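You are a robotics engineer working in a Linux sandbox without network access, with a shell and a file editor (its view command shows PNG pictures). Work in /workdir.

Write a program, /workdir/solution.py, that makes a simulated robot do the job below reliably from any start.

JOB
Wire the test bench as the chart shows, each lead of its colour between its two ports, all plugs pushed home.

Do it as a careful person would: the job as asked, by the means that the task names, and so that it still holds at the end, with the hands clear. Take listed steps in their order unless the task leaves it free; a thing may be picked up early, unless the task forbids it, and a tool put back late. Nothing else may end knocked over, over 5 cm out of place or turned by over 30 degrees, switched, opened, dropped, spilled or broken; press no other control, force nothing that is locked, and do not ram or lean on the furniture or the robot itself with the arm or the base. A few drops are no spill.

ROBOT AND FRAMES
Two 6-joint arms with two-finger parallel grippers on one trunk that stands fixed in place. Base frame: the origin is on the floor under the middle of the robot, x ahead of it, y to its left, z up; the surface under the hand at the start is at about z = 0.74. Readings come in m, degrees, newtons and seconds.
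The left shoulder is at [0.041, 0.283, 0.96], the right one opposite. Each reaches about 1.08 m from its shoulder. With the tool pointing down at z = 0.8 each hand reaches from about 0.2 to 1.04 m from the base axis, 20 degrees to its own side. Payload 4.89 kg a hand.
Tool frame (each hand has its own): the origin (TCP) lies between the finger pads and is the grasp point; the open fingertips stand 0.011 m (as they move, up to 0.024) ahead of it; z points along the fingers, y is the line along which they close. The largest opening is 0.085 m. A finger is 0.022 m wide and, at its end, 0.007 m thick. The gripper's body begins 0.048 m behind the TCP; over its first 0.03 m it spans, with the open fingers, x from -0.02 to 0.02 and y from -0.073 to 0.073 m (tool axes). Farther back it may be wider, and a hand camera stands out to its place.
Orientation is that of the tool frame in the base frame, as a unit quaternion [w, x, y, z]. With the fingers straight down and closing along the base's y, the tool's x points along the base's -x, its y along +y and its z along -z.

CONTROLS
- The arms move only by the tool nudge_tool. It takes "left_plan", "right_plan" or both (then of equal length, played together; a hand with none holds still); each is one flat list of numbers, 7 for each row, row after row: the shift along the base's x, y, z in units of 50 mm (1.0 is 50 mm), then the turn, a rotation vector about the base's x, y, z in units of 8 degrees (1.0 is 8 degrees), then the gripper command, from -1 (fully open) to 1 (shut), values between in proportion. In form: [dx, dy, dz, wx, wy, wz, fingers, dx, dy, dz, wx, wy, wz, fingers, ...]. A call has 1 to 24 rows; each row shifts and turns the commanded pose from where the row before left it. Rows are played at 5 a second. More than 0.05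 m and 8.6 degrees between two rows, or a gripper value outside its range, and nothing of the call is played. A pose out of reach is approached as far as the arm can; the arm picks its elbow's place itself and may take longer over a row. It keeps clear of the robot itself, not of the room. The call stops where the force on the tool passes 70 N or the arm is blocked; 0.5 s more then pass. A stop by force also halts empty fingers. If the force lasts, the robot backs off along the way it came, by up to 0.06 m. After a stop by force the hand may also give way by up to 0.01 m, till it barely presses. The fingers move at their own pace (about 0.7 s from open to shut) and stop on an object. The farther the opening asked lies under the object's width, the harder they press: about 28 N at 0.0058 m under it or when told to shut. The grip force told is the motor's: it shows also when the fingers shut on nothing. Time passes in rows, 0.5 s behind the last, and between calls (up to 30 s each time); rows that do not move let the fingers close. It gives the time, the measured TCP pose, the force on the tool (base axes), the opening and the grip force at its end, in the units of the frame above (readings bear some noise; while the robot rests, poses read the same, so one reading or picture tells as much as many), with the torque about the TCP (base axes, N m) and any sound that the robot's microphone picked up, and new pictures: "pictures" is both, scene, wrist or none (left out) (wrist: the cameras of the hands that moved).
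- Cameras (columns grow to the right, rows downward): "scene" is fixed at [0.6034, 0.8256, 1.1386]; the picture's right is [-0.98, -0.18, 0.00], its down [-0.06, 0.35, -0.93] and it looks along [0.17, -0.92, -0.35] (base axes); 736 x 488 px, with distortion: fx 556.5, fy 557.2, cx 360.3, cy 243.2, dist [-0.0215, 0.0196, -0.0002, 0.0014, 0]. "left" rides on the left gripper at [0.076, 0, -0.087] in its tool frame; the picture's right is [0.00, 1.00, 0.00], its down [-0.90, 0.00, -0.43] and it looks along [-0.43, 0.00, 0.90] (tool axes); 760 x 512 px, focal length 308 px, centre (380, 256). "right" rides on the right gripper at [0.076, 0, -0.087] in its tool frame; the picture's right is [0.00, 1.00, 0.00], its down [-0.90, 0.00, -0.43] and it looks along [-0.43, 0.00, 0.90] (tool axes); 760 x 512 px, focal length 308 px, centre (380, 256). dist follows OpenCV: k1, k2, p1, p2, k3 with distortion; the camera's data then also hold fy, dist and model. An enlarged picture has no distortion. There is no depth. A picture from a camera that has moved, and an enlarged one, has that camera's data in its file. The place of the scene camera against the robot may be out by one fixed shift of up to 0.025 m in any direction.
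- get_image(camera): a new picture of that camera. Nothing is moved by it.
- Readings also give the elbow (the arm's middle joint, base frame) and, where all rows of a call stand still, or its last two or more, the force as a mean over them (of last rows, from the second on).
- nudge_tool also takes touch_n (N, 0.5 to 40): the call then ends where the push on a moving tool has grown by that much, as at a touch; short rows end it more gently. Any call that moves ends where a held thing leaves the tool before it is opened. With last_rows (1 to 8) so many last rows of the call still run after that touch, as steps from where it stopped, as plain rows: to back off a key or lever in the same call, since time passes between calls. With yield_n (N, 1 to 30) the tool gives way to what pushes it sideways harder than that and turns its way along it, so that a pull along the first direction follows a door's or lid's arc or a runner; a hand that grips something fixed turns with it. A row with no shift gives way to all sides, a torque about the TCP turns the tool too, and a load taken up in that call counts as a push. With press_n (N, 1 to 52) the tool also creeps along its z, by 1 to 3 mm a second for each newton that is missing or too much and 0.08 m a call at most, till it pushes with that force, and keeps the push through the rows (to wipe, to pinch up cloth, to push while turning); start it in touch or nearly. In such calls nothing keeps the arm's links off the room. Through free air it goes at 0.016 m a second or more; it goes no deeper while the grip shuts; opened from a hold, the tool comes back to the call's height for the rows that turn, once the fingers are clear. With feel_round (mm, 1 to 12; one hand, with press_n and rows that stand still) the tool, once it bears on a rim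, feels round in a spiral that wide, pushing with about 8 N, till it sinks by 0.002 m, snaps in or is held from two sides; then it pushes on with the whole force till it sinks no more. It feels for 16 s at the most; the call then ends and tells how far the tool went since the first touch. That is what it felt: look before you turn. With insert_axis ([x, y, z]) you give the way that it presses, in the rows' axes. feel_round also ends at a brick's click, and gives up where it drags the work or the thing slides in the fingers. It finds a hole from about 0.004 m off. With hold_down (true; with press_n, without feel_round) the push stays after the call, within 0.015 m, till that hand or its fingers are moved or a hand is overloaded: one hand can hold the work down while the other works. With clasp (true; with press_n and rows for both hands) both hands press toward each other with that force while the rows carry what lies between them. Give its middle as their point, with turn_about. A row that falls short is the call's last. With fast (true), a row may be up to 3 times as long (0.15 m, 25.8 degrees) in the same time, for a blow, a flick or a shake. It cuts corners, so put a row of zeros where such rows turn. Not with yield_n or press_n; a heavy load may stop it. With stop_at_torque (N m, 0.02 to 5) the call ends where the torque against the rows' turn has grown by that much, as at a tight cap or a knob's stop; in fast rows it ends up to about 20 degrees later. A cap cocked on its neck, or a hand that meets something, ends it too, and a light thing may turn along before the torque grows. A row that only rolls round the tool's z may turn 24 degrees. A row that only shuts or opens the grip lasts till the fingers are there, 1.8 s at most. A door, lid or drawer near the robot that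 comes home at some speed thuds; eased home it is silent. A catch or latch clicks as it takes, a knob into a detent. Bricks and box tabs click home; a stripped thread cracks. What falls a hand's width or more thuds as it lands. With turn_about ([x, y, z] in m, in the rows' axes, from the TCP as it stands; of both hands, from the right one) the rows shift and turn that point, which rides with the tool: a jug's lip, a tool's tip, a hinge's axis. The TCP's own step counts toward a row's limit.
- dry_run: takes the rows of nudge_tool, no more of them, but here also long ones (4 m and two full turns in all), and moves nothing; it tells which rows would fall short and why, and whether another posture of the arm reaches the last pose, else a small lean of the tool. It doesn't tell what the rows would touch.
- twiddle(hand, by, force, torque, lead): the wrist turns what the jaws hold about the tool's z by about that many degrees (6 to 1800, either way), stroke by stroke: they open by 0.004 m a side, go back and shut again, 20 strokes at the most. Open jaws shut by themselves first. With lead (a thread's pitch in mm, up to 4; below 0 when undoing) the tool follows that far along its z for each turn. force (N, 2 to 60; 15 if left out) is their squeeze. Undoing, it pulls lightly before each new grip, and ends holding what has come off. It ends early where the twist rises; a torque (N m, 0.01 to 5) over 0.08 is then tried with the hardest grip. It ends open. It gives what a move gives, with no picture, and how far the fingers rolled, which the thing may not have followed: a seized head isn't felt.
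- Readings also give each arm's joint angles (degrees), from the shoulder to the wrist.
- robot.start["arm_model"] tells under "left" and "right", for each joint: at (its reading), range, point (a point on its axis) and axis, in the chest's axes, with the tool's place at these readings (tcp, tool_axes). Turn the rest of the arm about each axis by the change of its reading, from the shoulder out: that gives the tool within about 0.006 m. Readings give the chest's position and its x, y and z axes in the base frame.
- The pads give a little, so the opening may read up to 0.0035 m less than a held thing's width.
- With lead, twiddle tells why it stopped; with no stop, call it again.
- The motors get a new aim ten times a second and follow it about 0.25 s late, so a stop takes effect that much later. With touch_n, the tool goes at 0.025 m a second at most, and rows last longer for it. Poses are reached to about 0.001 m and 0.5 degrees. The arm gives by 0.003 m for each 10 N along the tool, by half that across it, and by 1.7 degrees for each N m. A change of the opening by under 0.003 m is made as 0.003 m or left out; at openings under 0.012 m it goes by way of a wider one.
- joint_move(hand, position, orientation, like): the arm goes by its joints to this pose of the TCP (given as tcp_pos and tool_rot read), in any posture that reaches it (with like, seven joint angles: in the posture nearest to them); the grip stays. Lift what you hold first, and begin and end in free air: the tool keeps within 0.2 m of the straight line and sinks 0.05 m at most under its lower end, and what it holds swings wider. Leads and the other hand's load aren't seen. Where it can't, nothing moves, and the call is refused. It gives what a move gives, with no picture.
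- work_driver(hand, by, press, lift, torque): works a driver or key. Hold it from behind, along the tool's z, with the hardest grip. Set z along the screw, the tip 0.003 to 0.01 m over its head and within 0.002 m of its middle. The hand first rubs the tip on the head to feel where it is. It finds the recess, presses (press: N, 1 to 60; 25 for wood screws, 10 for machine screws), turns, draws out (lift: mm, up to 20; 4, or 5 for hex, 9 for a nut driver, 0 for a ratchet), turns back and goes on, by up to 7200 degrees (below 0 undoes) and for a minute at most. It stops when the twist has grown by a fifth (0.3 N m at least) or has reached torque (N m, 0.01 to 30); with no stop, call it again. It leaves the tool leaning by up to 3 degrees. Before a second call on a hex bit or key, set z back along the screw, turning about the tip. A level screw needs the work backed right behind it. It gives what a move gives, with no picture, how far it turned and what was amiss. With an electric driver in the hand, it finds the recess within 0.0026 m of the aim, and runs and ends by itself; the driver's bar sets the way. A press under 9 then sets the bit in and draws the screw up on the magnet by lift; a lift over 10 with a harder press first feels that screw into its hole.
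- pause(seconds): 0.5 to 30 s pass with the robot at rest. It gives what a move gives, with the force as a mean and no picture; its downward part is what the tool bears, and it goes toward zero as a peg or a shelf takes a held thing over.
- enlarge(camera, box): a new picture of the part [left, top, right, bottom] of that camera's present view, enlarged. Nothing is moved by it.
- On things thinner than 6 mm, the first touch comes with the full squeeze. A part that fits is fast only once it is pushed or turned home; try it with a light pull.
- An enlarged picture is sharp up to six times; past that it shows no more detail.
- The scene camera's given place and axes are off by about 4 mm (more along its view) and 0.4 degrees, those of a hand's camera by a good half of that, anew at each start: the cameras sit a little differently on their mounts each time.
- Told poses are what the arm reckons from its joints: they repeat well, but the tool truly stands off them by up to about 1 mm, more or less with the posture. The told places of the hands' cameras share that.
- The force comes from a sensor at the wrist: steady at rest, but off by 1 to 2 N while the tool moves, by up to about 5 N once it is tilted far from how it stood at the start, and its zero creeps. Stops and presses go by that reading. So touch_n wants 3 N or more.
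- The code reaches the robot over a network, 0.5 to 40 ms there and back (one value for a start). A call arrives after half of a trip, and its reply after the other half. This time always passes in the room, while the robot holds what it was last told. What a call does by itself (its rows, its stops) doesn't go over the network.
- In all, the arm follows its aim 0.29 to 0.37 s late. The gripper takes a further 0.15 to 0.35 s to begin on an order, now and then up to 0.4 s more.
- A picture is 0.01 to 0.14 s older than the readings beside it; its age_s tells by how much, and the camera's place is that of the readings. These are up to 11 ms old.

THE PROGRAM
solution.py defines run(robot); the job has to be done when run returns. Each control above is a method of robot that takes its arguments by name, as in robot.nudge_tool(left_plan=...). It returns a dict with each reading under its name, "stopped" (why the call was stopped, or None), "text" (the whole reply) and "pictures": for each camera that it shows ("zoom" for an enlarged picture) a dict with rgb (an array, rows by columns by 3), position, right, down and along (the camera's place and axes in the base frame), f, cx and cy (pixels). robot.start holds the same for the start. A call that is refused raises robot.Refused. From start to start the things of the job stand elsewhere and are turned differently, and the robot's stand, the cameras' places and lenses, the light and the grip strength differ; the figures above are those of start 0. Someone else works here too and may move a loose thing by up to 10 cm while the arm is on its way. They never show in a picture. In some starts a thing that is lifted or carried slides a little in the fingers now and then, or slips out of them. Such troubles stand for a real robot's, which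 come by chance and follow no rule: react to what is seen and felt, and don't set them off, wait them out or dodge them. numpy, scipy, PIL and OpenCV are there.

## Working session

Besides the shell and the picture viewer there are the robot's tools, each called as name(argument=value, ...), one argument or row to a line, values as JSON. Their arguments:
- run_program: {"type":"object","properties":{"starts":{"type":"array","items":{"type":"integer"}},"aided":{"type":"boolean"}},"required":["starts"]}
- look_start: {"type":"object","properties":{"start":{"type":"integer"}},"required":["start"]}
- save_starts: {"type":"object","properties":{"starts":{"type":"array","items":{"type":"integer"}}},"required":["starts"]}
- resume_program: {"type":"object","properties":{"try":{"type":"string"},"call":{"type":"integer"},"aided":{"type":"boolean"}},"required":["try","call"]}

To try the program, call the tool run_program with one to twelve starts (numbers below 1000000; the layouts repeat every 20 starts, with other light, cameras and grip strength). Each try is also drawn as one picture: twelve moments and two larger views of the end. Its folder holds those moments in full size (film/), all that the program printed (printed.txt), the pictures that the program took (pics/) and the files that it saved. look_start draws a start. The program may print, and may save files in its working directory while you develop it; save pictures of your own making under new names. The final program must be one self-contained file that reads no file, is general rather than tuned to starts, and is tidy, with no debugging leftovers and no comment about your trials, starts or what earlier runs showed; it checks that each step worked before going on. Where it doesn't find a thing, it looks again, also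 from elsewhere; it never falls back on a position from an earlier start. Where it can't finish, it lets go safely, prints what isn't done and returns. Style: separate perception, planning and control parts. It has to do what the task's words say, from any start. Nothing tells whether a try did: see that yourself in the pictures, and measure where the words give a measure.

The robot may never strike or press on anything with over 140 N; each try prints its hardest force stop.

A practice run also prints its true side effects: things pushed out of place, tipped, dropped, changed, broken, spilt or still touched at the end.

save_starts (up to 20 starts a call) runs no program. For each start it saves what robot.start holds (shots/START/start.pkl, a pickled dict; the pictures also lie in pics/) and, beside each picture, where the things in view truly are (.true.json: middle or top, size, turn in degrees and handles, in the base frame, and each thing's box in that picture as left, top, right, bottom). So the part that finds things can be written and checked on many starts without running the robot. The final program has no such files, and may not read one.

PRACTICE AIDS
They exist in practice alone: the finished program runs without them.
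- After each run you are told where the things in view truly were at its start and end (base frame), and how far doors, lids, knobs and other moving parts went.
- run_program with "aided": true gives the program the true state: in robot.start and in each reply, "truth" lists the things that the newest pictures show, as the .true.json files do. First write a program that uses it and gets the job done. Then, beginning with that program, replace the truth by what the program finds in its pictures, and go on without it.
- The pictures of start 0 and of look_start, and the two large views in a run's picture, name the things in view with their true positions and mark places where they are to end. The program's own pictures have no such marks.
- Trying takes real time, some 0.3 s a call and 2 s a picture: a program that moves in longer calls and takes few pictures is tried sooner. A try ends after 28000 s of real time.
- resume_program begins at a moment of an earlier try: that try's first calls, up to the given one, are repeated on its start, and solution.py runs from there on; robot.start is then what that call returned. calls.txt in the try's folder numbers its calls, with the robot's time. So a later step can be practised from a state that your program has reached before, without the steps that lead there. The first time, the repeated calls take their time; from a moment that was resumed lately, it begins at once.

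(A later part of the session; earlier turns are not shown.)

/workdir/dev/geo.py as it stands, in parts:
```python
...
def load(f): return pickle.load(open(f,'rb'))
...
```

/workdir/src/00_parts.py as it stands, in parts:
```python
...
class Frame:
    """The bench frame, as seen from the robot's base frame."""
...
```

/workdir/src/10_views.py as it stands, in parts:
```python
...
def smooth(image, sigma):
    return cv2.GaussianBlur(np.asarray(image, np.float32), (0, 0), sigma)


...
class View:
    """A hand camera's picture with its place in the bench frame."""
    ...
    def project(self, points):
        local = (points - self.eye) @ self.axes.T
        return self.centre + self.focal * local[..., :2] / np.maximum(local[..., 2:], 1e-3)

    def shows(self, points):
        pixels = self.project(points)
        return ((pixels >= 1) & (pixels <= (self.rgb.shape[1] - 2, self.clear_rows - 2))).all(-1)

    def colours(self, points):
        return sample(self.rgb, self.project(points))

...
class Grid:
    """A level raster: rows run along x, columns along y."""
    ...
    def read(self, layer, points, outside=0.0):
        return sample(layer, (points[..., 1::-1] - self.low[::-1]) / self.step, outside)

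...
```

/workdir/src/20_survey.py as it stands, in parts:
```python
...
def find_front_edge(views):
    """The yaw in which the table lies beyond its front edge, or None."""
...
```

```bash
cd /workdir && cat dev/explib.py dev/t1.py dev/geo.py dev/mont.py; cat solution.py | tail -80
```

```text
import numpy as np, pickle, time, cv2
from scipy.spatial.transform import Rotation as Rot
def q2R(q): return Rot.from_quat([q[1],q[2],q[3],q[0]]).as_matrix()
def toolR(yaw,tilt):
    """yaw (deg): heading the plug points; tilt (deg): lean of the fingers toward it"""
    return (Rot.from_euler('z',yaw,degrees=True)*Rot.from_euler('y',180-tilt,degrees=True)).as_matrix()
class H:
    def __init__(s,robot,side):
        s.r=robot; s.side=side; s.g=-1; s.last=robot.start; s.n=0
    @property
    def p(s): return np.array(s.last[s.side+'_tcp_pos'])
    @property
    def R(s): return q2R(s.last[s.side+'_tool_rot'])
    def show(s,tag=''):
        l=s.last; k=s.side
        log(tag,k,"t",l['time_s'],np.round(s.p,4),'F',l[k+'_contact_force'],'T',l[k+'_wrist_torque'],'gap',l[k+'_finger_gap'],l[k+'_finger_force'],'J',l[k+'_joint angles'],l['stopped'])
    def call(s,rows,**kw):
        t=time.time()
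        s.last=s.r.nudge_tool(**{s.side+'_plan':[float(v) for r in rows for v in r]},**kw)
        s.show('%.1fs'%(time.time()-t)); return s.last
    def go(s,p=None,R=None,g=None,step=0.04,settle=1,**kw):
        if g is not None: s.g=g
        d=np.zeros(3) if p is None else np.array(p)-s.p
        w=np.zeros(3) if R is None else Rot.from_matrix(R@s.R.T).as_rotvec(degrees=True)
        n=int(max(1,np.ceil(np.linalg.norm(d)/step),np.ceil(np.linalg.norm(w)/8)))
        rows=[[*(d/n/0.05),*(w/n/8),s.g]]*n+[[0]*6+[s.g]]*settle
        while rows:
            s.call(rows[:24],**kw); rows=rows[24:]
        return s.last
    def pic(s,name,box=None,cam=None):
        t=time.time(); cam=cam or s.side
        r=s.r.enlarge(camera=cam,box=[int(b) for b in box]) if box is not None else s.r.get_image(camera=cam)
        p=list(r['pictures'].values())[0]
        p=dict(p,tcp=s.p,R=s.R)
        pickle.dump(p,open(name+'.pkl','wb')); cv2.imwrite(name+'.png',p['rgb'][...,::-1])
        log("pic",name,p['rgb'].shape,p['f'],p['cx'],p['cy'],'%.1fs'%(time.time()-t),list(r.keys())[:6])
        return p
def proj(p,X):
    d=np.array(X)-p['position']; z=d@p['along']
    return np.array([p['cx']+p['f']*(d@p['right'])/z,p['cy']+p['f']*(d@p['down'])/z]).T
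def box(c,zoom): 
    w,h=760/zoom/2,512/zoom/2
    return [c[0]-w,c[1]-h,c[0]+w,c[1]+h]
def log(*a):
    with open('log.txt','a') as f: print(*a,file=f)
def grip_pose(front,yaw,tilt,half_h,margin=0.002,clear=0.0):
    R=toolR(yaw,tilt); fw=np.array([np.cos(np.radians(yaw)),np.sin(np.radians(yaw)),0])
    corner=np.array(front)-fw*(0.022*np.cos(np.radians(tilt))+margin)+[0,0,-half_h+clear]
    return corner-0.0245*R[:,2]-0.011*R[:,0],R
def G(gap): return float(1-2*gap/0.085)
def path(h,pts,tilt,step=0.03,settle=1,**kw):
    """pts: list of (x,y,z,yaw) TCP way points, first is the present one"""
    rows=[]; p=h.p; R=h.R
    for a,b in zip(pts[:-1],pts[1:]):
        a=np.array(a,float); b=np.array(b,float)
        n=int(max(1,np.ceil(np.linalg.norm(b[:3]-a[:3])/step),np.ceil(abs(b[3]-a[3])/7.5)))
        for k in range(1,n+1):
            c=a+(b-a)*k/n; Rn=toolR(c[3],tilt)
            rows.append([*((c[:3]-p)/0.05),*(Rot.from_matrix(Rn@R.T).as_rotvec(degrees=True)/8),h.g]); p=c[:3]; R=Rn
    rows+=[[0]*6+[h.g]]*settle
    while rows:
        h.call(rows[:24],**kw); rows=rows[24:]
def pick(h,centre,yaw,tilt,kind):
    fr,hh,w={'wide':(0.013,0.004,0.016),'nar':(0.0125,0.0035,0.012),'test':(0.0095,0.0045,0.010)}[kind]
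    fw=np.array([np.cos(np.radians(yaw)),np.sin(np.radians(yaw)),0])
    p,Rt=grip_pose(np.array([*centre,0.74+hh])+fr*fw,yaw,tilt,hh)
    h.go(p+[0,0,0.06],Rt,g=G(w+0.008),settle=2)
    h.go(p+[0,0,0.0003],Rt,step=0.02)
    h.go(g=1,settle=2)
import pickle,sys,time
exec(''.join(open(f'/workdir/src/{n}.py').read() for n in ['00_parts','10_views','20_survey']))
np.set_printoptions(precision=2,suppress=True,linewidth=200)
E=[]
for s in range(20):
    d=pickle.load(open(f'/workdir/shots/{s}/start.pkl','rb'))
    t=time.time()
    V=lambda F:[View(d['pictures'][c],F,clear_rows=CLEAR_ROWS) for c in ('left','right')]
    yaw=find_front_edge(V(Frame(0))); F=Frame(yaw)
    b,m=measure_bench(V(F))
    o=[]
    for c in ('left','right'):
        q=d[c+'_tool_rot']; R=F.axes.T@Rotation.from_quat([*q[1:],q[0]]).as_matrix()
        e,ql=measure_mount_error(View(d['pictures'][c],F),F.point(d[c+'_tcp_pos']),R,d[c+'_finger_gap'])
        o+=[e*1e3,round(ql,2)]; E.append([*e*1e3,ql])
    print(s,'%.2f front %.3f r %.3f l %.3f face %.3f row %.2f %.2f'%(yaw,b.front,b.right,b.left,b.face,*b.row),m,*o,'%.1f'%(time.time()-t))
E=np.array(E); print(E.mean(0),np.median(E,0),E.std(0))
import numpy as np,pickle
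def load(f): return pickle.load(open(f,'rb'))
def ray(p,u,v):
    d=p['along']+p['right']*(u-p['cx'])/p['f']+p['down']*(v-p['cy'])/p['f']
    return np.array(p['position']),d/np.linalg.norm(d)
def tri(*rays):
    A=sum(np.eye(3)-np.outer(d,d) for o,d in rays); b=sum((np.eye(3)-np.outer(d,d))@o for o,d in rays)
    return np.linalg.solve(A,b)
def hit(p,u,v,ax,val):
    o,d=ray(p,u,v); return o+d*(val-o[ax])/d[ax]
import sys,cv2,numpy as np
def mont(files,out,cols,scale=1.0):
    ims=[cv2.imread(f) for f in files]
    h=max(i.shape[0] for i in ims); w=max(i.shape[1] for i in ims)
    rows=(len(ims)+cols-1)//cols
    M=np.zeros((rows*h,cols*w,3),np.uint8)
    for k,(i,f) in enumerate(zip(ims,files)):
        i=i.copy(); cv2.putText(i,f[-34:],(5,15),0,0.5,(0,0,255),1)
        M[k//cols*h:k//cols*h+i.shape[0],k%cols*w:k%cols*w+i.shape[1]]=i
    if scale!=1: M=cv2.resize(M,None,fx=scale,fy=scale,interpolation=cv2.INTER_AREA)
    cv2.imwrite(out,M)
if __name__=='__main__':
    mont(sys.argv[4:],sys.argv[1],int(sys.argv[2]),float(sys.argv[3]))
        d=np.zeros(3) if p is None else np.array(p)-s.p
        w=np.zeros(3) if R is None else Rot.from_matrix(R@s.R.T).as_rotvec(degrees=True)
        n=int(max(1,np.ceil(np.linalg.norm(d)/step),np.ceil(np.linalg.norm(w)/8)))
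        rows=[[*(d/n/0.05),*(w/n/8),s.g]]*n+[[0]*6+[s.g]]*settle
        while rows:
            s.call(rows[:24],**kw); rows=rows[24:]
        return s.last
    def pic(s,name,box=None,cam=None):
        t=time.time(); cam=cam or s.side
        r=s.r.enlarge(camera=cam,box=[int(b) for b in box]) if box is not None else s.r.get_image(camera=cam)
        p=list(r['pictures'].values())[0]
        p=dict(p,tcp=s.p,R=s.R)
        pickle.dump(p,open(name+'.pkl','wb')); cv2.imwrite(name+'.png',p['rgb'][...,::-1])
        log("pic",name,p['rgb'].shape,p['f'],p['cx'],p['cy'],'%.1fs'%(time.time()-t),list(r.keys())[:6])
        return p
def proj(p,X):
    d=np.array(X)-p['position']; z=d@p['along']
    return np.array([p['cx']+p['f']*(d@p['right'])/z,p['cy']+p['f']*(d@p['down'])/z]).T
def box(c,zoom): 
    w,h=760/zoom/2,512/zoom/2
    return [c[0]-w,c[1]-h,c[0]+w,c[1]+h]
def log(*a):
    with open('log.txt','a') as f: print(*a,file=f)
def grip_pose(front,yaw,tilt,half_h,margin=0.002,clear=0.0):
    R=toolR(yaw,tilt); fw=np.array([np.cos(np.radians(yaw)),np.sin(np.radians(yaw)),0])
    corner=np.array(front)-fw*(0.022*np.cos(np.radians(tilt))+margin)+[0,0,-half_h+clear]
    return corner-0.0245*R[:,2]-0.011*R[:,0],R
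def G(gap): return float(1-2*gap/0.085)
def path(h,pts,tilt,step=0.03,settle=1,**kw):
    """pts: list of (x,y,z,yaw) TCP way points, first is the present one"""
    rows=[]; p=h.p; R=h.R
    for a,b in zip(pts[:-1],pts[1:]):
        a=np.array(a,float); b=np.array(b,float)
        n=int(max(1,np.ceil(np.linalg.norm(b[:3]-a[:3])/step),np.ceil(abs(b[3]-a[3])/7.5)))
        for k in range(1,n+1):
            c=a+(b-a)*k/n; Rn=toolR(c[3],tilt)
            rows.append([*((c[:3]-p)/0.05),*(Rot.from_matrix(Rn@R.T).as_rotvec(degrees=True)/8),h.g]); p=c[:3]; R=Rn
    rows+=[[0]*6+[h.g]]*settle
    while rows:
        h.call(rows[:24],**kw); rows=rows[24:]
def pick(h,centre,yaw,tilt,kind):
    fr,hh,w={'wide':(0.013,0.004,0.016),'nar':(0.0125,0.0035,0.012),'test':(0.0095,0.0045,0.010)}[kind]
    fw=np.array([np.cos(np.radians(yaw)),np.sin(np.radians(yaw)),0])
    p,Rt=grip_pose(np.array([*centre,0.74+hh])+fr*fw,yaw,tilt,hh)
    h.go(p+[0,0,0.06],Rt,g=G(w+0.008),settle=2)
    h.go(p+[0,0,0.0003],Rt,step=0.02)
    h.go(g=1,settle=2)
CAM=np.array([0.076,0,-0.087])
def look(h,name,target,yaw,elev,dist,zoom=6):
    R=toolR(yaw,90-elev-25.55); ax=R@np.array([-0.4313,0,0.9022])
    h.go(np.array(target)-ax*dist-R@CAM,R,settle=2)
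    return h.pic(name,box([380,256],zoom))
def run(robot):
    t=time.time()
    L=H(robot,'left'); R=H(robot,'right')
    L.pic('fl',box([380,340],2.4)); R.pic('fr',box([380,340],2.4))
    look(L,'wt',[0.72,0.348,0.744],5,90,0.18)
    look(L,'ws',[0.72,0.348,0.744],5,30,0.15)
    L.go(L.p+[0,0,0.05])
    look(L,'nt',[0.751,0.018,0.743],5,90,0.18)
    look(L,'ns',[0.751,0.018,0.743],5,30,0.15)
    look(L,'h1',[0.906,0.119,0.78],0,30,0.17)
    look(L,'p1',[0.906,0.193,0.78],0,30,0.17)
    look(L,'p2',[0.906,0.193,0.78],0,60,0.17)
    look(L,'h2',[0.906,0.119,0.78],0,60,0.17)
    L.go([0.65,0.2,1.0],toolR(0,0),g=G(0.02))
    look(R,'tt',[0.639,-0.169,0.744],0,90,0.18)
    look(R,'ts',[0.639,-0.169,0.744],0,30,0.15)
    R.go(R.p+[0,0,0.05])
    look(R,'s1',[0.906,-0.2255,0.78],0,30,0.17)
    look(R,'s2',[0.906,-0.2255,0.78],0,60,0.17)
    R.go([0.62,-0.3,1.0],toolR(0,0))
    look(R,'g1',[0.65,0.2,1.05],90,5,0.45,1.8)
    L.go(R=toolR(90,0))
    R.pic('g2',box([380,256],1.8))
    L.go(g=-1,settle=3)
    R.pic('g3',box([380,256],1.8))
    R.pic('asp',[0,0,380,300])
    R.pic('asp2',[0,0,760,200])
    print(time.strftime('%X',time.gmtime(t)),time.strftime('%X'))
```

```bash
cd /workdir && python3 dev/mont.py /tmp/a.png 2 1.0 start0/pics/000_scene.png start0/pics/000_left.png start0/pics/000_right.png && ls runs/* | head -120; ls pics | head
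```

```text
runs/002_start0:
calls.txt
film
film.png
hub.pkl
hub.png
hubz.pkl
hubz.png
nar.pkl
nar.png
narz.pkl
narz.png
ph.pkl
ph.png
phz.pkl
phz.png
pics
printed.txt
red.pkl
red.png
redz.pkl
redz.png
solution.py
tes.pkl
tes.png
tesz.pkl
tesz.png
wide.pkl
wide.png
wide2.pkl
wide2.png
wide2z.pkl
wide2z.png
widez.pkl
widez.png

runs/003_start0:
a.pkl
a.png
b.pkl
b.png
c.pkl
c.png
calls.txt
d.pkl
d.png
ds.pkl
ds.png
dz.pkl
dz.png
e.pkl
e.png
es.pkl
es.png
ez.pkl
ez.png
film
film.png
fz.pkl
fz.png
log.txt
pics
printed.txt
solution.py

runs/004_start0:
calls.txt
film
film.png
log.txt
open.pkl
open.png
pics
printed.txt
s.pkl
s.png
solution.py
up.pkl
up.png
upz.pkl
upz.png
z3.pkl
z3.png
z7.pkl
z7.png
zend.pkl
zend.png

runs/005_start0:
calls.txt
end.pkl
end.png
film
film.png
hang.pkl
hang.png
log.txt
pics
printed.txt
r0.pkl
r0.png
r1.pkl
r1.png
r2.pkl
r2.png
r3.pkl
r3.png
r4.pkl
r4.png
r5.pkl
r5.png
r6.pkl
r6.png
r7.pkl
r7.png
s0.pkl
s0.png
s1.pkl
s1.png
s2.pkl
```

View /tmp/a.png

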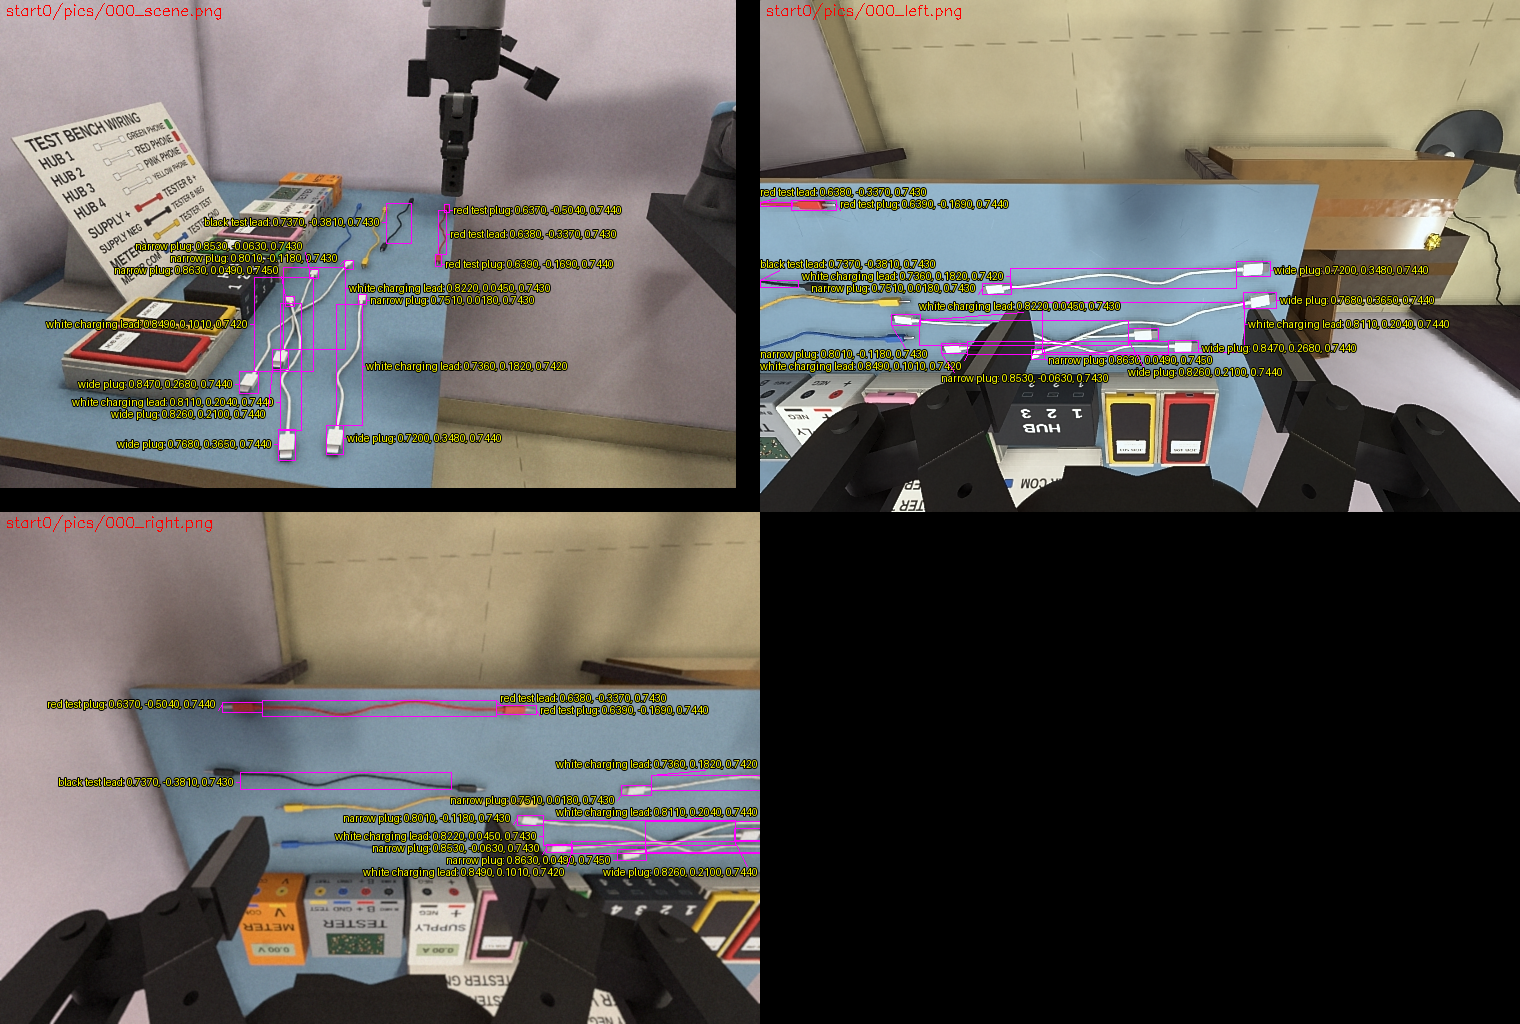

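```bash
cd /workdir && cat > dev/ortho20.py <<'E'
import pickle,sys,time
exec(''.join(open(f'/workdir/src/{n}.py').read() for n in ['00_parts','10_views','20_survey']))
ims=[]
for s in range(20):
    d=pickle.load(open(f'/workdir/shots/{s}/start.pkl','rb'))
    V=lambda F,cr=CLEAR_ROWS:[View(d['pictures'][c],F,clear_rows=cr) for c in ('left','right')]
    yaw=find_front_edge(V(Frame(0))); F=Frame(yaw)
    g=Grid((0.55,-0.8),(1.05,0.6),0.002)
    if abs(yaw)>20: g=Grid((0.5,-0.7),(1.0,0.7),0.002)
    vs=V(F,512)
    outs=[]
    for v in vs:
        rgb=v.colours(g.points); dark=(smooth(rgb.max(-1),2)<55)&(v.project(g.points)[...,1]>290)
        w=v.shows(g.points)*(~dark+0.01)/ (np.linalg.norm(g.points-v.eye,axis=-1)**8)
        outs.append((rgb,w))
    rgb=np.where((outs[0][1]>outs[1][1])[...,None],outs[0][0],outs[1][0])
    im=np.ascontiguousarray(rgb[::-1,::-1,::-1]).astype(np.uint8)
    cv2.putText(im,'%d yaw %.1f'%(s,yaw),(5,20),0,0.7,(0,0,255),2)
    ims.append(im[:250,:700])
M=np.vstack([np.hstack(ims[i:i+3]+[np.zeros_like(ims[0])]*(3-len(ims[i:i+3]))) for i in range(0,20,3)])
cv2.imwrite('/tmp/a.png',M)
E
python3 dev/ortho20.py
```

```text
(no output)
```

View /tmp/a.png

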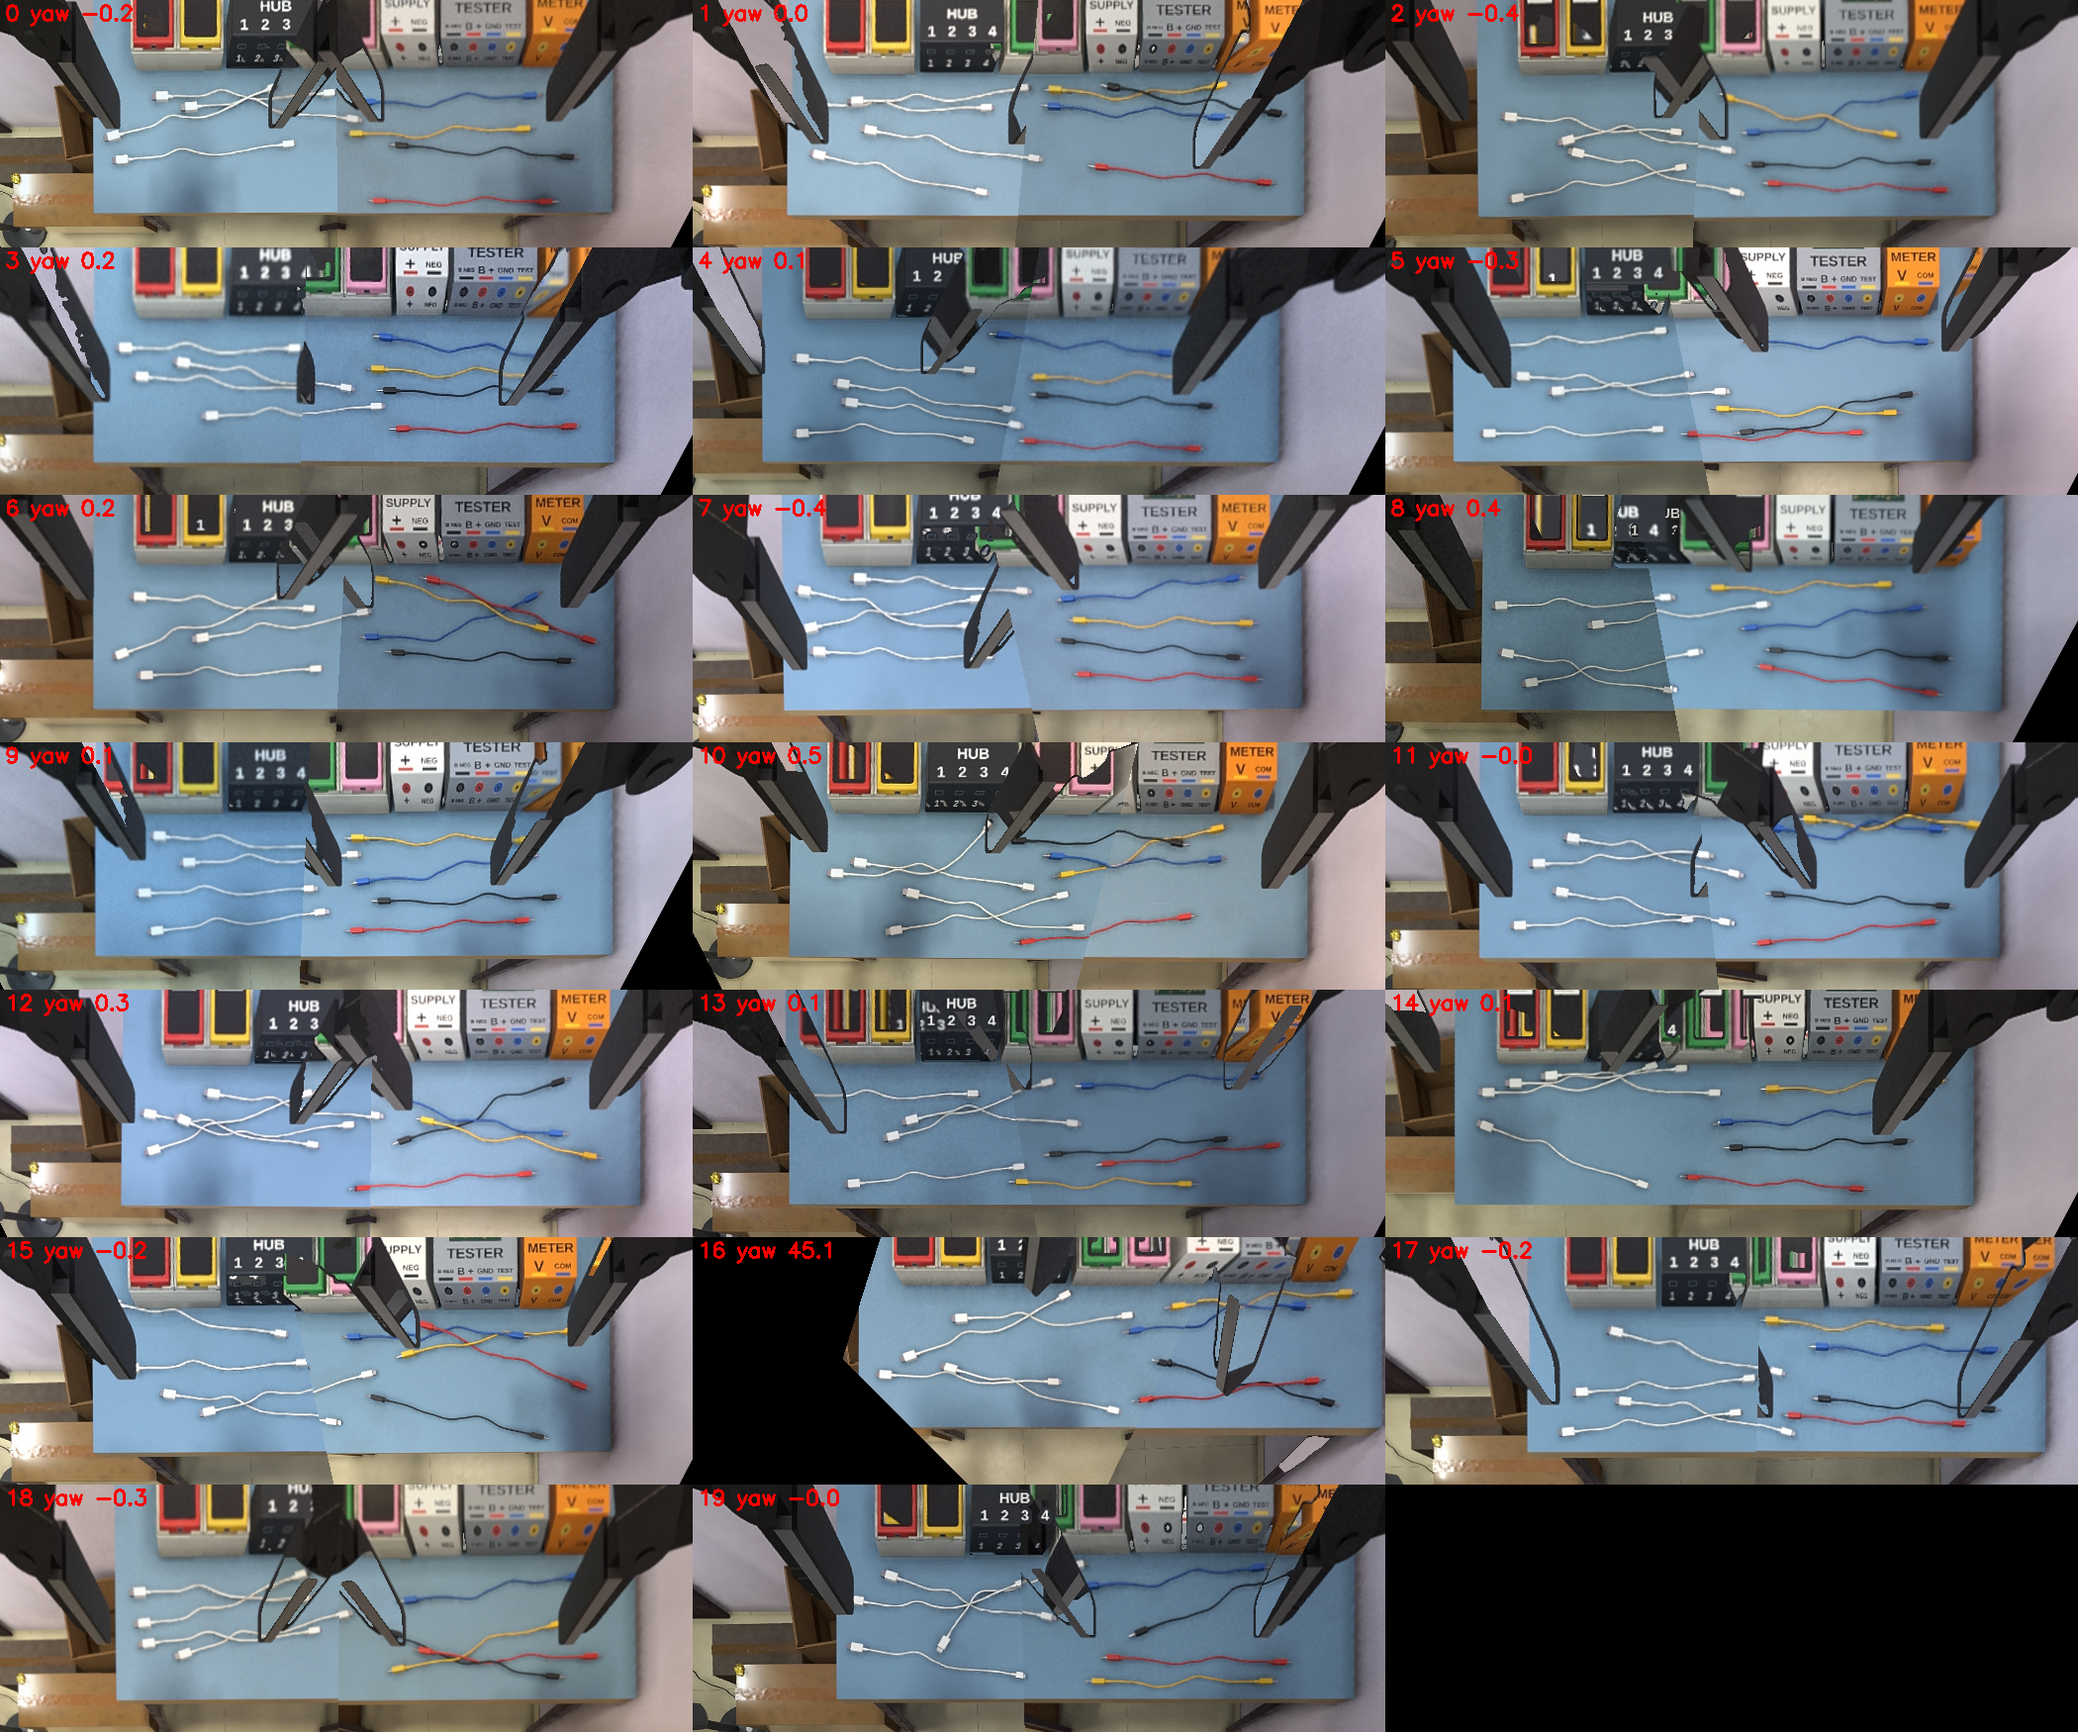

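```bash
cd /workdir && python3 - <<'E'
import pickle,json,numpy as np
d=pickle.load(open('shots/0/start.pkl','rb'))
print(json.dumps(d['arm_model']['right'],default=lambda a:np.asarray(a).tolist()))
print([ (k,type(v).__name__) for k,v in d.items()])
for s in range(20):
    d=pickle.load(open(f'shots/{s}/start.pkl','rb'))
    print(s,d['left_tcp_pos'],d['right_tcp_pos'],d['chest position'],d['right_tool_rot'],d['right_joint angles'])
E
cat runs/006_start0/log.txt | cut -c1-220 | tail -45
```

```text
{"at": [-5.27, 9.73, 0.0, 96.22, 106.01, 90.01, -5.26], "range": [[-170.0, 170.0], [-95.0, 112.0], [0.0, 0.0], [2.0, 164.0], [-66.0, 273.0], [-170.0, 170.0], [-175.0, 175.0]], "point": [[0.06, -0.42, 0.0], [0.0727, -0.2826, 0.0], [0.0727, -0.2826, 0.0], [0.1322, -0.4196, 0.4189], [0.5075, -0.4542, 0.3112], [0.5192, -0.3278, 0.3112], [0.6188, -0.337, 0.2113]], "axis": [[0.0, 0.0, 1.0], [0.0918, 0.9958, 0.0], [0.0, 0.0, 0.0], [0.0918, 0.9958, 0.0], [-0.0918, -0.9958, 0.0], [-0.9958, 0.0918, -0.001], [0.001, -0.0003, -1.0]], "slides": [false, false, false, false, false, false, false], "tcp": [0.619, -0.337, 0.0692], "tool_axes": [[-1.0, 0.0001, -0.001], [0.0001, 1.0, -0.0003], [0.001, -0.0003, -1.0]]}
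[('stopped', 'NoneType'), ('text', 'str'), ('time_s', 'float'), ('left_tcp_pos', 'list'), ('left_tool_rot', 'list'), ('left_contact_force', 'list'), ('left_wrist_torque', 'list'), ('left_finger_gap', 'float'), ('left_finger_force', 'float'), ('left_joint angles', 'list'), ('left_elbow', 'list'), ('right_tcp_pos', 'list'), ('right_tool_rot', 'list'), ('right_contact_force', 'list'), ('right_wrist_torque', 'list'), ('right_finger_gap', 'float'), ('right_finger_force', 'float'), ('right_joint angles', 'list'), ('right_elbow', 'list'), ('chest position', 'list'), ('chest axes', 'list'), ('pictures', 'dict'), ('arm_model', 'dict')]
0 [0.6179, 0.2055, 1.0021] [0.6189, -0.337, 1.0291] [0.0, -0.0, 0.9599] [0.001, 0.0, 1.0, 0.0] [-5.3, 9.7, 0.0, 96.2, 106.0, 90.0, -5.3]
1 [0.542, 0.1424, 1.0763] [0.5073, -0.2394, 1.0707] [0.0001, 0.0001, 0.96] [0.001, 0.001, 1.0, 0.001] [5.8, -3.0, 0.0, 103.6, 100.7, 90.0, 5.9]
2 [0.5859, 0.2438, 1.0944] [0.5559, -0.3012, 1.0858] [-0.0001, 0.0001, 0.96] [0.0, 0.0, 1.0, 0.0] [-1.8, 0.6, 0.0, 97.8, 98.4, 90.0, -1.8]
3 [0.5274, 0.1896, 1.0755] [0.5166, -0.2178, 1.065] [0.0001, -0.0, 0.96] [0.0, 0.0, 1.0, 0.0] [8.3, -0.4, 0.0, 101.9, 101.5, 90.0, 8.3]
4 [0.618, 0.2992, 1.0226] [0.5304, -0.1824, 1.0936] [-0.0001, -0.0001, 0.9599] [0.0, 0.0, 1.0, 0.0] [12.1, 2.8, 0.0, 94.4, 97.2, 90.0, 12.1]
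5 [0.5374, 0.1598, 1.0833] [0.6396, -0.3436, 1.0527] [0.0, -0.0, 0.9599] [0.0, 0.0, 1.0, 0.0] [-5.7, 11.6, 0.0, 90.4, 102.0, 90.0, -5.7]
6 [0.6236, 0.223, 1.06] [0.5964, -0.3486, 1.0779] [-0.0001, -0.0, 0.9599] [0.0, -0.001, 1.0, 0.0] [-6.8, 5.0, 0.0, 94.3, 99.4, 90.0, -6.8]
7 [0.5215, 0.2062, 1.0168] [0.652, -0.3716, 1.0627] [-0.0001, -0.0001, 0.9601] [0.0, -0.001, 1.0, -0.001] [-8.3, 12.6, 0.0, 87.7, 100.3, 90.1, -8.4]
8 [0.6064, 0.2408, 1.0757] [0.7092, -0.2929, 1.0228] [-0.0001, -0.0001, 0.96] [0.0, 0.0, 1.0, 0.0] [-0.6, 22.9, 0.0, 79.8, 102.7, 90.0, -0.6]
9 [0.6061, 0.1383, 1.0551] [0.5905, -0.2408, 1.0071] [0.0001, -0.0001, 0.9598] [0.001, -0.002, 1.0, -0.001] [4.9, 9.9, 0.0, 99.4, 109.5, 90.1, 4.6]
10 [0.6592, 0.1771, 1.0035] [0.5299, -0.3583, 1.099] [0.0001, -0.0, 0.96] [0.0, 0.0, 1.0, 0.0] [-8.9, -4.7, 0.0, 101.0, 96.3, 90.0, -8.9]
11 [0.5366, 0.1629, 1.067] [0.6002, -0.4164, 0.9974] [0.0002, -0.0001, 0.96] [0.0, -0.001, 1.0, 0.001] [-14.0, 7.8, 0.0, 103.4, 111.1, 89.9, -14.1]
12 [0.6138, 0.173, 1.0233] [0.6117, -0.4132, 1.0603] [0.0001, 0.0, 0.9601] [0.0, -0.003, 1.0, -0.002] [-13.3, 6.9, 0.0, 94.8, 101.8, 90.2, -13.6]
13 [0.5488, 0.1124, 1.0768] [0.6208, -0.2827, 1.0943] [-0.0001, 0.0, 0.9601] [0.0, 0.0, 1.0, 0.0] [0.4, 9.7, 0.0, 86.5, 96.3, 90.0, 0.4]
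14 [0.7069, 0.3269, 1.037] [0.525, -0.1959, 1.105] [0.0, 0.0, 0.9601] [0.0, 0.0, 1.0, 0.0] [10.7, 1.1, 0.0, 94.5, 95.6, 90.0, 10.7]
15 [0.5445, 0.1342, 1.0787] [0.6652, -0.4052, 1.0044] [-0.0001, 0.0, 0.96] [0.0, -0.002, 1.0, -0.001] [-11.4, 16.1, 0.0, 92.1, 108.2, 90.0, -11.5]
16 [0.4245, 0.438, 1.038] [0.5589, 0.0442, 1.0362] [-0.0001, -0.0, 0.96] [0.001, 0.0, 1.0, 0.0] [31.6, 25.3, 0.0, 74.4, 99.7, 90.0, 31.6]
17 [0.4726, 0.0492, 1.1066] [0.4612, -0.3736, 1.0912] [-0.0001, -0.0, 0.96] [0.0, 0.0, 1.0, 0.0] [-12.8, -14.9, 0.0, 110.3, 95.5, 90.0, -12.8]
18 [0.5693, 0.221, 0.9982] [0.5609, -0.3814, 1.0083] [-0.0, -0.0002, 0.9599] [0.0, 0.0, 1.0, 0.0] [-11.1, 2.1, 0.0, 107.9, 110.1, 90.0, -11.1]
19 [0.5539, 0.0865, 1.0967] [0.5644, -0.3781, 1.0137] [0.0, 0.0001, 0.9601] [0.0, -0.001, 1.0, -0.001] [-10.6, 2.4, 0.0, 106.8, 109.2, 90.1, -10.6]
4.1s right t 260.8 [ 0.8659 -0.223   0.8036] F [0.7, 1.1, 0.3] T [-0.12, 0.09, -0.04] gap 0.0099 27.9 J [4.8, 50.4, 0.0, 76.8, 148.1, 91.2, 4.4] None
RES   out [0.7, 1.1, 0.3] 0.0099 [] None
pic test_2_0_0_0 (512, 760, 3) 1533.4 380.0 -9.9 1.0s ['stopped', 'text', '4.97 times; it has an f, cx and cy of its own', 'pictures']
1.7s right t 262.1 [ 0.8679 -0.2247  0.8072] F [0.1, 1.1, 0.0] T [-0.14, 0.01, -0.03] gap 0.0099 27.9 J [4.7, 51.3, 0.0, 71.1, 137.4, 91.4, 4.9] None
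4.1s right t 264.4 [ 0.8876 -0.2248  0.8065] F [-21.7, -1.5, 2.1] T [-0.17, 0.37, -0.05] gap 0.0099 28.2 J [4.6, 54.2, 0.0, 65.0, 132.9, 91.3, 4.3] None
RES test (0, 0, 5, 0) e [-0.1  0.  -0. ] d [ 0.6 -0.1 -0.7] [-21.7, -1.5, 2.1] []
3.3s right t 266.6 [ 0.8684 -0.2247  0.8076] F [0.4, -0.1, -0.1] T [0.03, 0.04, 0.02] gap 0.0099 27.5 J [4.6, 51.1, 0.0, 72.0, 139.0, 91.1, 4.4] None
RES   out [0.4, -0.1, -0.1] 0.0099 [] None
pic test_0_0_5_0 (512, 760, 3) 1533.4 380.0 -9.9 0.8s ['stopped', 'text', '4.97 times; it has an f, cx and cy of its own', 'pictures']
2.4s right t 268.1 [ 0.8634 -0.2246  0.801 ] F [0.0, 0.9, 0.4] T [-0.1, -0.01, -0.04] gap 0.0099 27.6 J [4.9, 50.1, 0.0, 80.3, 155.3, 91.8, 4.4] None
3.6s right t 270.4 [ 0.885  -0.2247  0.7982] F [-16.7, -0.6, -1.8] T [-0.11, 0.24, -0.04] gap 0.0099 28.1 J [4.8, 52.7, 0.0, 75.0, 151.9, 92.1, 4.3] None
RES test (0, 0, -5, 0) e [-0.7  0.1 -0. ] d [ 1.9  0.  -2.8] [-16.7, -0.6, -1.8] []
3.7s right t 272.6 [ 0.8645 -0.2249  0.8012] F [0.7, 1.0, 0.0] T [-0.13, 0.05, -0.05] gap 0.0099 27.6 J [4.9, 50.2, 0.0, 80.6, 156.6, 92.1, 4.4] None
RES   out [0.7, 1.0, 0.0] 0.0099 [] None
pic test_0_0_-5_0 (512, 760, 3) 1533.4 380.0 -9.9 0.8s ['stopped', 'text', '4.97 times; it has an f, cx and cy of its own', 'pictures']
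2.2s right t 274.1 [ 0.87   -0.2244  0.8096] F [0.5, 0.6, -0.4] T [-0.07, 0.06, -0.01] gap 0.0099 28.0 J [4.5, 52.6, 0.0, 66.1, 128.9, 90.6, 4.4] None
3.6s right t 276.5 [ 0.8909 -0.2242  0.8092] F [-21.3, -1.7, 2.3] T [-0.11, 0.39, -0.03] gap 0.0099 27.8 J [4.4, 56.1, 0.0, 58.5, 123.2, 90.7, 4.4] None
RES test (0, 0, 10, 0) e [-0.4  0.3 -0.5] d [ 1.5  0.5 -0.9] [-21.3, -1.7, 2.3] []
4.3s right t 278.6 [ 0.8707 -0.2244  0.8101] F [0.7, 0.4, -0.2] T [-0.04, 0.08, 0.01] gap 0.0099 27.5 J [4.6, 52.5, 0.0, 66.4, 129.7, 91.0, 4.5] None
RES   out [0.7, 0.4, -0.2] 0.0099 [] None
pic test_0_0_10_0 (512, 760, 3) 1533.4 380.0 -9.9 0.9s ['stopped', 'text', '4.97 times; it has an f, cx and cy of its own', 'pictures']
2.8s right t 280.3 [ 0.8629 -0.2245  0.7981] F [0.4, 0.5, 0.2] T [-0.06, 0.04, -0.01] gap 0.0099 27.6 J [5.0, 50.5, 0.0, 83.7, 164.2, 92.2, 4.4] None
4.1s right t 282.7 [ 0.8837 -0.2246  0.798 ] F [-15.6, -0.8, 2.1] T [-0.1, 0.15, -0.08] gap 0.0099 28.0 J [5.0, 52.6, 0.0, 78.7, 160.8, 92.7, 4.2] None
RES test (0, 0, -10, 0) e [0.4 0.2 0.4] d [2.2 0.1 0.3] [-15.6, -0.8, 2.1] []
4.1s right t 284.9 [ 0.8629 -0.2247  0.7974] F [0.3, 1.0, 0.3] T [-0.11, 0.03, -0.04] gap 0.0099 27.8 J [5.2, 50.7, 0.0, 83.9, 165.2, 93.0, 4.8] None
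RES   out [0.3, 1.0, 0.3] 0.0099 [] None
pic test_0_0_-10_0 (512, 760, 3) 1533.4 380.0 -9.9 0.9s ['stopped', 'text', '4.97 times; it has an f, cx and cy of its own', 'pictures']
2.2s right t 286.3 [ 0.8662 -0.228   0.804 ] F [0.1, 0.6, 0.1] T [-0.07, 0.02, -0.02] gap 0.0099 28.0 J [3.9, 50.2, 0.0, 76.4, 146.4, 89.5, -1.2] None
3.5s right t 288.7 [ 0.8864 -0.2277  0.8041] F [-20.3, -1.1, 3.5] T [-0.11, 0.26, -0.18] gap 0.0099 27.5 J [3.9, 52.7, 0.0, 71.1, 143.1, 89.5, -1.0] None
RES test (0, 0, 0, 5) e [ 0.2 -0.2 -0.2] d [ 1.4  0.1 -0.1] [-20.3, -1.1, 3.5] []
3.8s right t 290.9 [ 0.866  -0.2279  0.8046] F [0.2, 0.6, 0.1] T [-0.06, 0.02, -0.01] gap 0.0099 28.4 J [3.9, 50.1, 0.0, 77.2, 148.0, 89.4, -1.1] None
RES   out [0.2, 0.6, 0.1] 0.0099 [] None
pic test_0_0_0_5 (512, 760, 3) 1533.4 380.0 -9.9 0.8s ['stopped', 'text', '4.97 times; it has an f, cx and cy of its own', 'pictures']
2.0s right t 292.1 [ 0.8657 -0.2248  0.8067] F [-0.1, 0.0, -0.2] T [0.0, -0.04, 0.01] gap 0.0099 28.4 J [5.0, 50.3, 0.0, 76.1, 146.4, 92.2, 4.7] None
5.4s right t 294.5 [ 0.8873 -0.2248  0.8077] F [-17.5, -0.7, 1.9] T [-0.13, 0.18, -0.02] gap 0.0099 27.7 J [4.7, 52.8, 0.0, 70.2, 142.0, 91.5, 4.5] None
RES test (0, 3, 0, 0) e [-0.2 -0.1 -0.5] d [ 2.4 -0.1  0.5] [-17.5, -0.7, 1.9] []
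4.8s right t 296.7 [ 0.8655 -0.2244  0.8079] F [0.3, 1.1, -0.1] T [-0.13, 0.0, -0.04] gap 0.0099 27.6 J [4.7, 50.0, 0.0, 76.6, 147.3, 91.3, 4.1] None
RES   out [0.3, 1.1, -0.1] 0.0099 [] None
pic test_0_3_0_0 (512, 760, 3) 1533.4 380.0 -9.9 0.7s ['stopped', 'text', '4.97 times; it has an f, cx and cy of its own', 'pictures']
3.4s right t 297.9 [ 0.866  -0.2252  0.8004] F [-0.1, 0.3, 0.5] T [-0.05, -0.03, 0.02] gap 0.0099 27.9 J [4.7, 50.7, 0.0, 76.2, 147.1, 91.6, 4.6] None
4.9s right t 300.3 [ 0.8868 -0.2247  0.8014] F [-17.6, -1.2, 2.2] T [-0.08, 0.29, 0.0] gap 0.0099 28.4 J [4.6, 53.2, 0.0, 70.6, 143.0, 91.5, 4.5] None
RES test (0, -3, 0, 0) e [ 0.1 -0.5 -0.8] d [1.9 0.  0.2] [-17.6, -1.2, 2.2] []
3.8s right t 302.5 [ 0.8666 -0.2241  0.8015] F [0.4, 0.8, 0.3] T [-0.09, 0.05, -0.02] gap 0.0099 28.3 J [5.0, 50.8, 0.0, 76.0, 146.9, 92.1, 4.6] None
RES   out [0.4, 0.8, 0.3] 0.0099 [] None
pic test_0_-3_0_0 (512, 760, 3) 1533.4 380.0 -9.9 0.7s ['stopped', 'text', '4.97 times; it has an f, cx and cy of its own', 'pictures']
```

```bash
cd /workdir && python3 - <<'E'
import pickle,json,numpy as np
from scipy.spatial.transform import Rotation
np.set_printoptions(precision=4,suppress=True,linewidth=200)
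for s in range(0,20,3):
    d=pickle.load(open(f'shots/{s}/start.pkl','rb'))
    for c in ('left','right'):
        q=d[c+'_tool_rot']; R=Rotation.from_quat([*q[1:],q[0]]).as_matrix(); p=d['pictures'][c]
        print(s,c,(np.array(p['position'])-d[c+'_tcp_pos'])@R,np.array(p['along'])@R,np.array(p['right'])@R,p['f'],p['cx'],p['cy'])
    p=d['pictures']['scene']; print(p['position'],p['along'])
d=pickle.load(open('shots/16/start.pkl','rb'));p=d['pictures']['scene']; print(p['position'],p['along'])
print(json.dumps(d['arm_model']['left'],default=lambda a:np.asarray(a).tolist()))
E
```

```text
0 left [ 0.0752 -0.0003 -0.0867] [-0.4316 -0.0003  0.9021] [0.0015 1.     0.001 ] 308.5 380.0 256.0
0 right [ 0.0762  0.     -0.0879] [-0.4302 -0.0009  0.9028] [0.0011 1.     0.0015] 308.5 380.0 256.0
[0.6034 0.8256 1.1386] [ 0.166  -0.9201 -0.3548]
3 left [ 0.0761  0.0005 -0.0871] [-0.4311 -0.0001  0.9023] [0.0009 1.     0.0004] 308.5 380.0 256.0
3 right [ 0.0748 -0.0001 -0.0875] [-0.4312  0.0005  0.9023] [ 0.0011  1.     -0.0001] 308.5 380.0 256.0
[0.3289 0.6906 1.1481] [ 0.4924 -0.8065 -0.3272]
6 left [ 0.0756  0.0004 -0.087 ] [-0.4299  0.0001  0.9029] [ 0.0001  1.     -0.0001] 308.5 380.0 256.0
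6 right [ 0.076  -0.0005 -0.0874] [-0.4305 -0.0012  0.9026] [-0.001   1.      0.0008] 308.5 380.0 256.0
[0.2775 0.6682 1.1259] [ 0.5398 -0.7776 -0.3223]
9 left [ 0.0758 -0.0001 -0.0869] [-0.4298 -0.0005  0.9029] [-0.0009  1.      0.0001] 308.5 380.0 256.0
9 right [ 0.0757  0.0005 -0.0872] [-0.4305  0.0007  0.9026] [ 0.0001  1.     -0.0007] 308.5 380.0 256.0
[0.5957 0.7685 1.0584] [ 0.1882 -0.949  -0.2529]
12 left [ 0.0753 -0.0003 -0.0869] [-0.4286 -0.0001  0.9035] [0.0002 1.     0.0002] 308.5 380.0 256.0
12 right [ 0.0766  0.     -0.0876] [-0.4304  0.0004  0.9026] [-0.0011  1.     -0.0009] 308.5 380.0 256.0
[0.1486 1.1791 1.7516] [ 0.3762 -0.7443 -0.5518]
15 left [ 0.0757  0.0002 -0.0871] [-0.4299 -0.0016  0.9028] [-0.0019  1.      0.0009] 308.5 380.0 256.0
15 right [ 0.0764 -0.0003 -0.0875] [-0.4302 -0.0013  0.9028] [-0.0033  1.     -0.0001] 308.5 380.0 256.0
[0.3065 0.7218 1.1523] [ 0.5318 -0.7851 -0.3176]
18 left [ 0.0762  0.0001 -0.0869] [-0.4319 -0.0002  0.9019] [0.0016 1.     0.001 ] 308.5 380.0 256.0
18 right [ 0.0753  0.0001 -0.0874] [-0.432  -0.0002  0.9018] [0.0024 1.     0.0013] 308.5 380.0 256.0
[0.3354 0.6693 1.0982] [ 0.4971 -0.8196 -0.2848]
[-0.1068  0.813   1.9166] [ 0.501  -0.2574 -0.8262]
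{"at": [-24.42, -19.79, 0.0, 121.5, 101.58, 89.98, -24.42], "range": [[-170.0, 170.0], [-95.0, 112.0], [0.0, 0.0], [2.0, 164.0], [-66.0, 273.0], [-170.0, 170.0], [-175.0, 175.0]], "point": [[0.06, 0.42, 0.0], [0.117, 0.2943, 0.0], [0.117, 0.2943, 0.0], [-0.0682, 0.3541, 0.3999], [0.2814, 0.5128, 0.3203], [0.3339, 0.3972, 0.3203], [0.4247, 0.4384, 0.2201]], "axis": [[0.0, 0.0, -1.0], [-0.4134, 0.9106, 0.0], [0.0, 0.0, 0.0], [-0.4134, 0.9106, 0.0], [0.4134, -0.9106, 0.0], [0.9106, 0.4134, -0.0022], [0.0019, 0.0011, 1.0]], "slides": [false, false, false, false, false, false, false], "tcp": [0.4245, 0.4382, 0.0781], "tool_axes": [[-1.0, 0.0001, 0.0019], [0.0001, 1.0, -0.0011], [-0.0019, -0.0011, -1.0]]}
```

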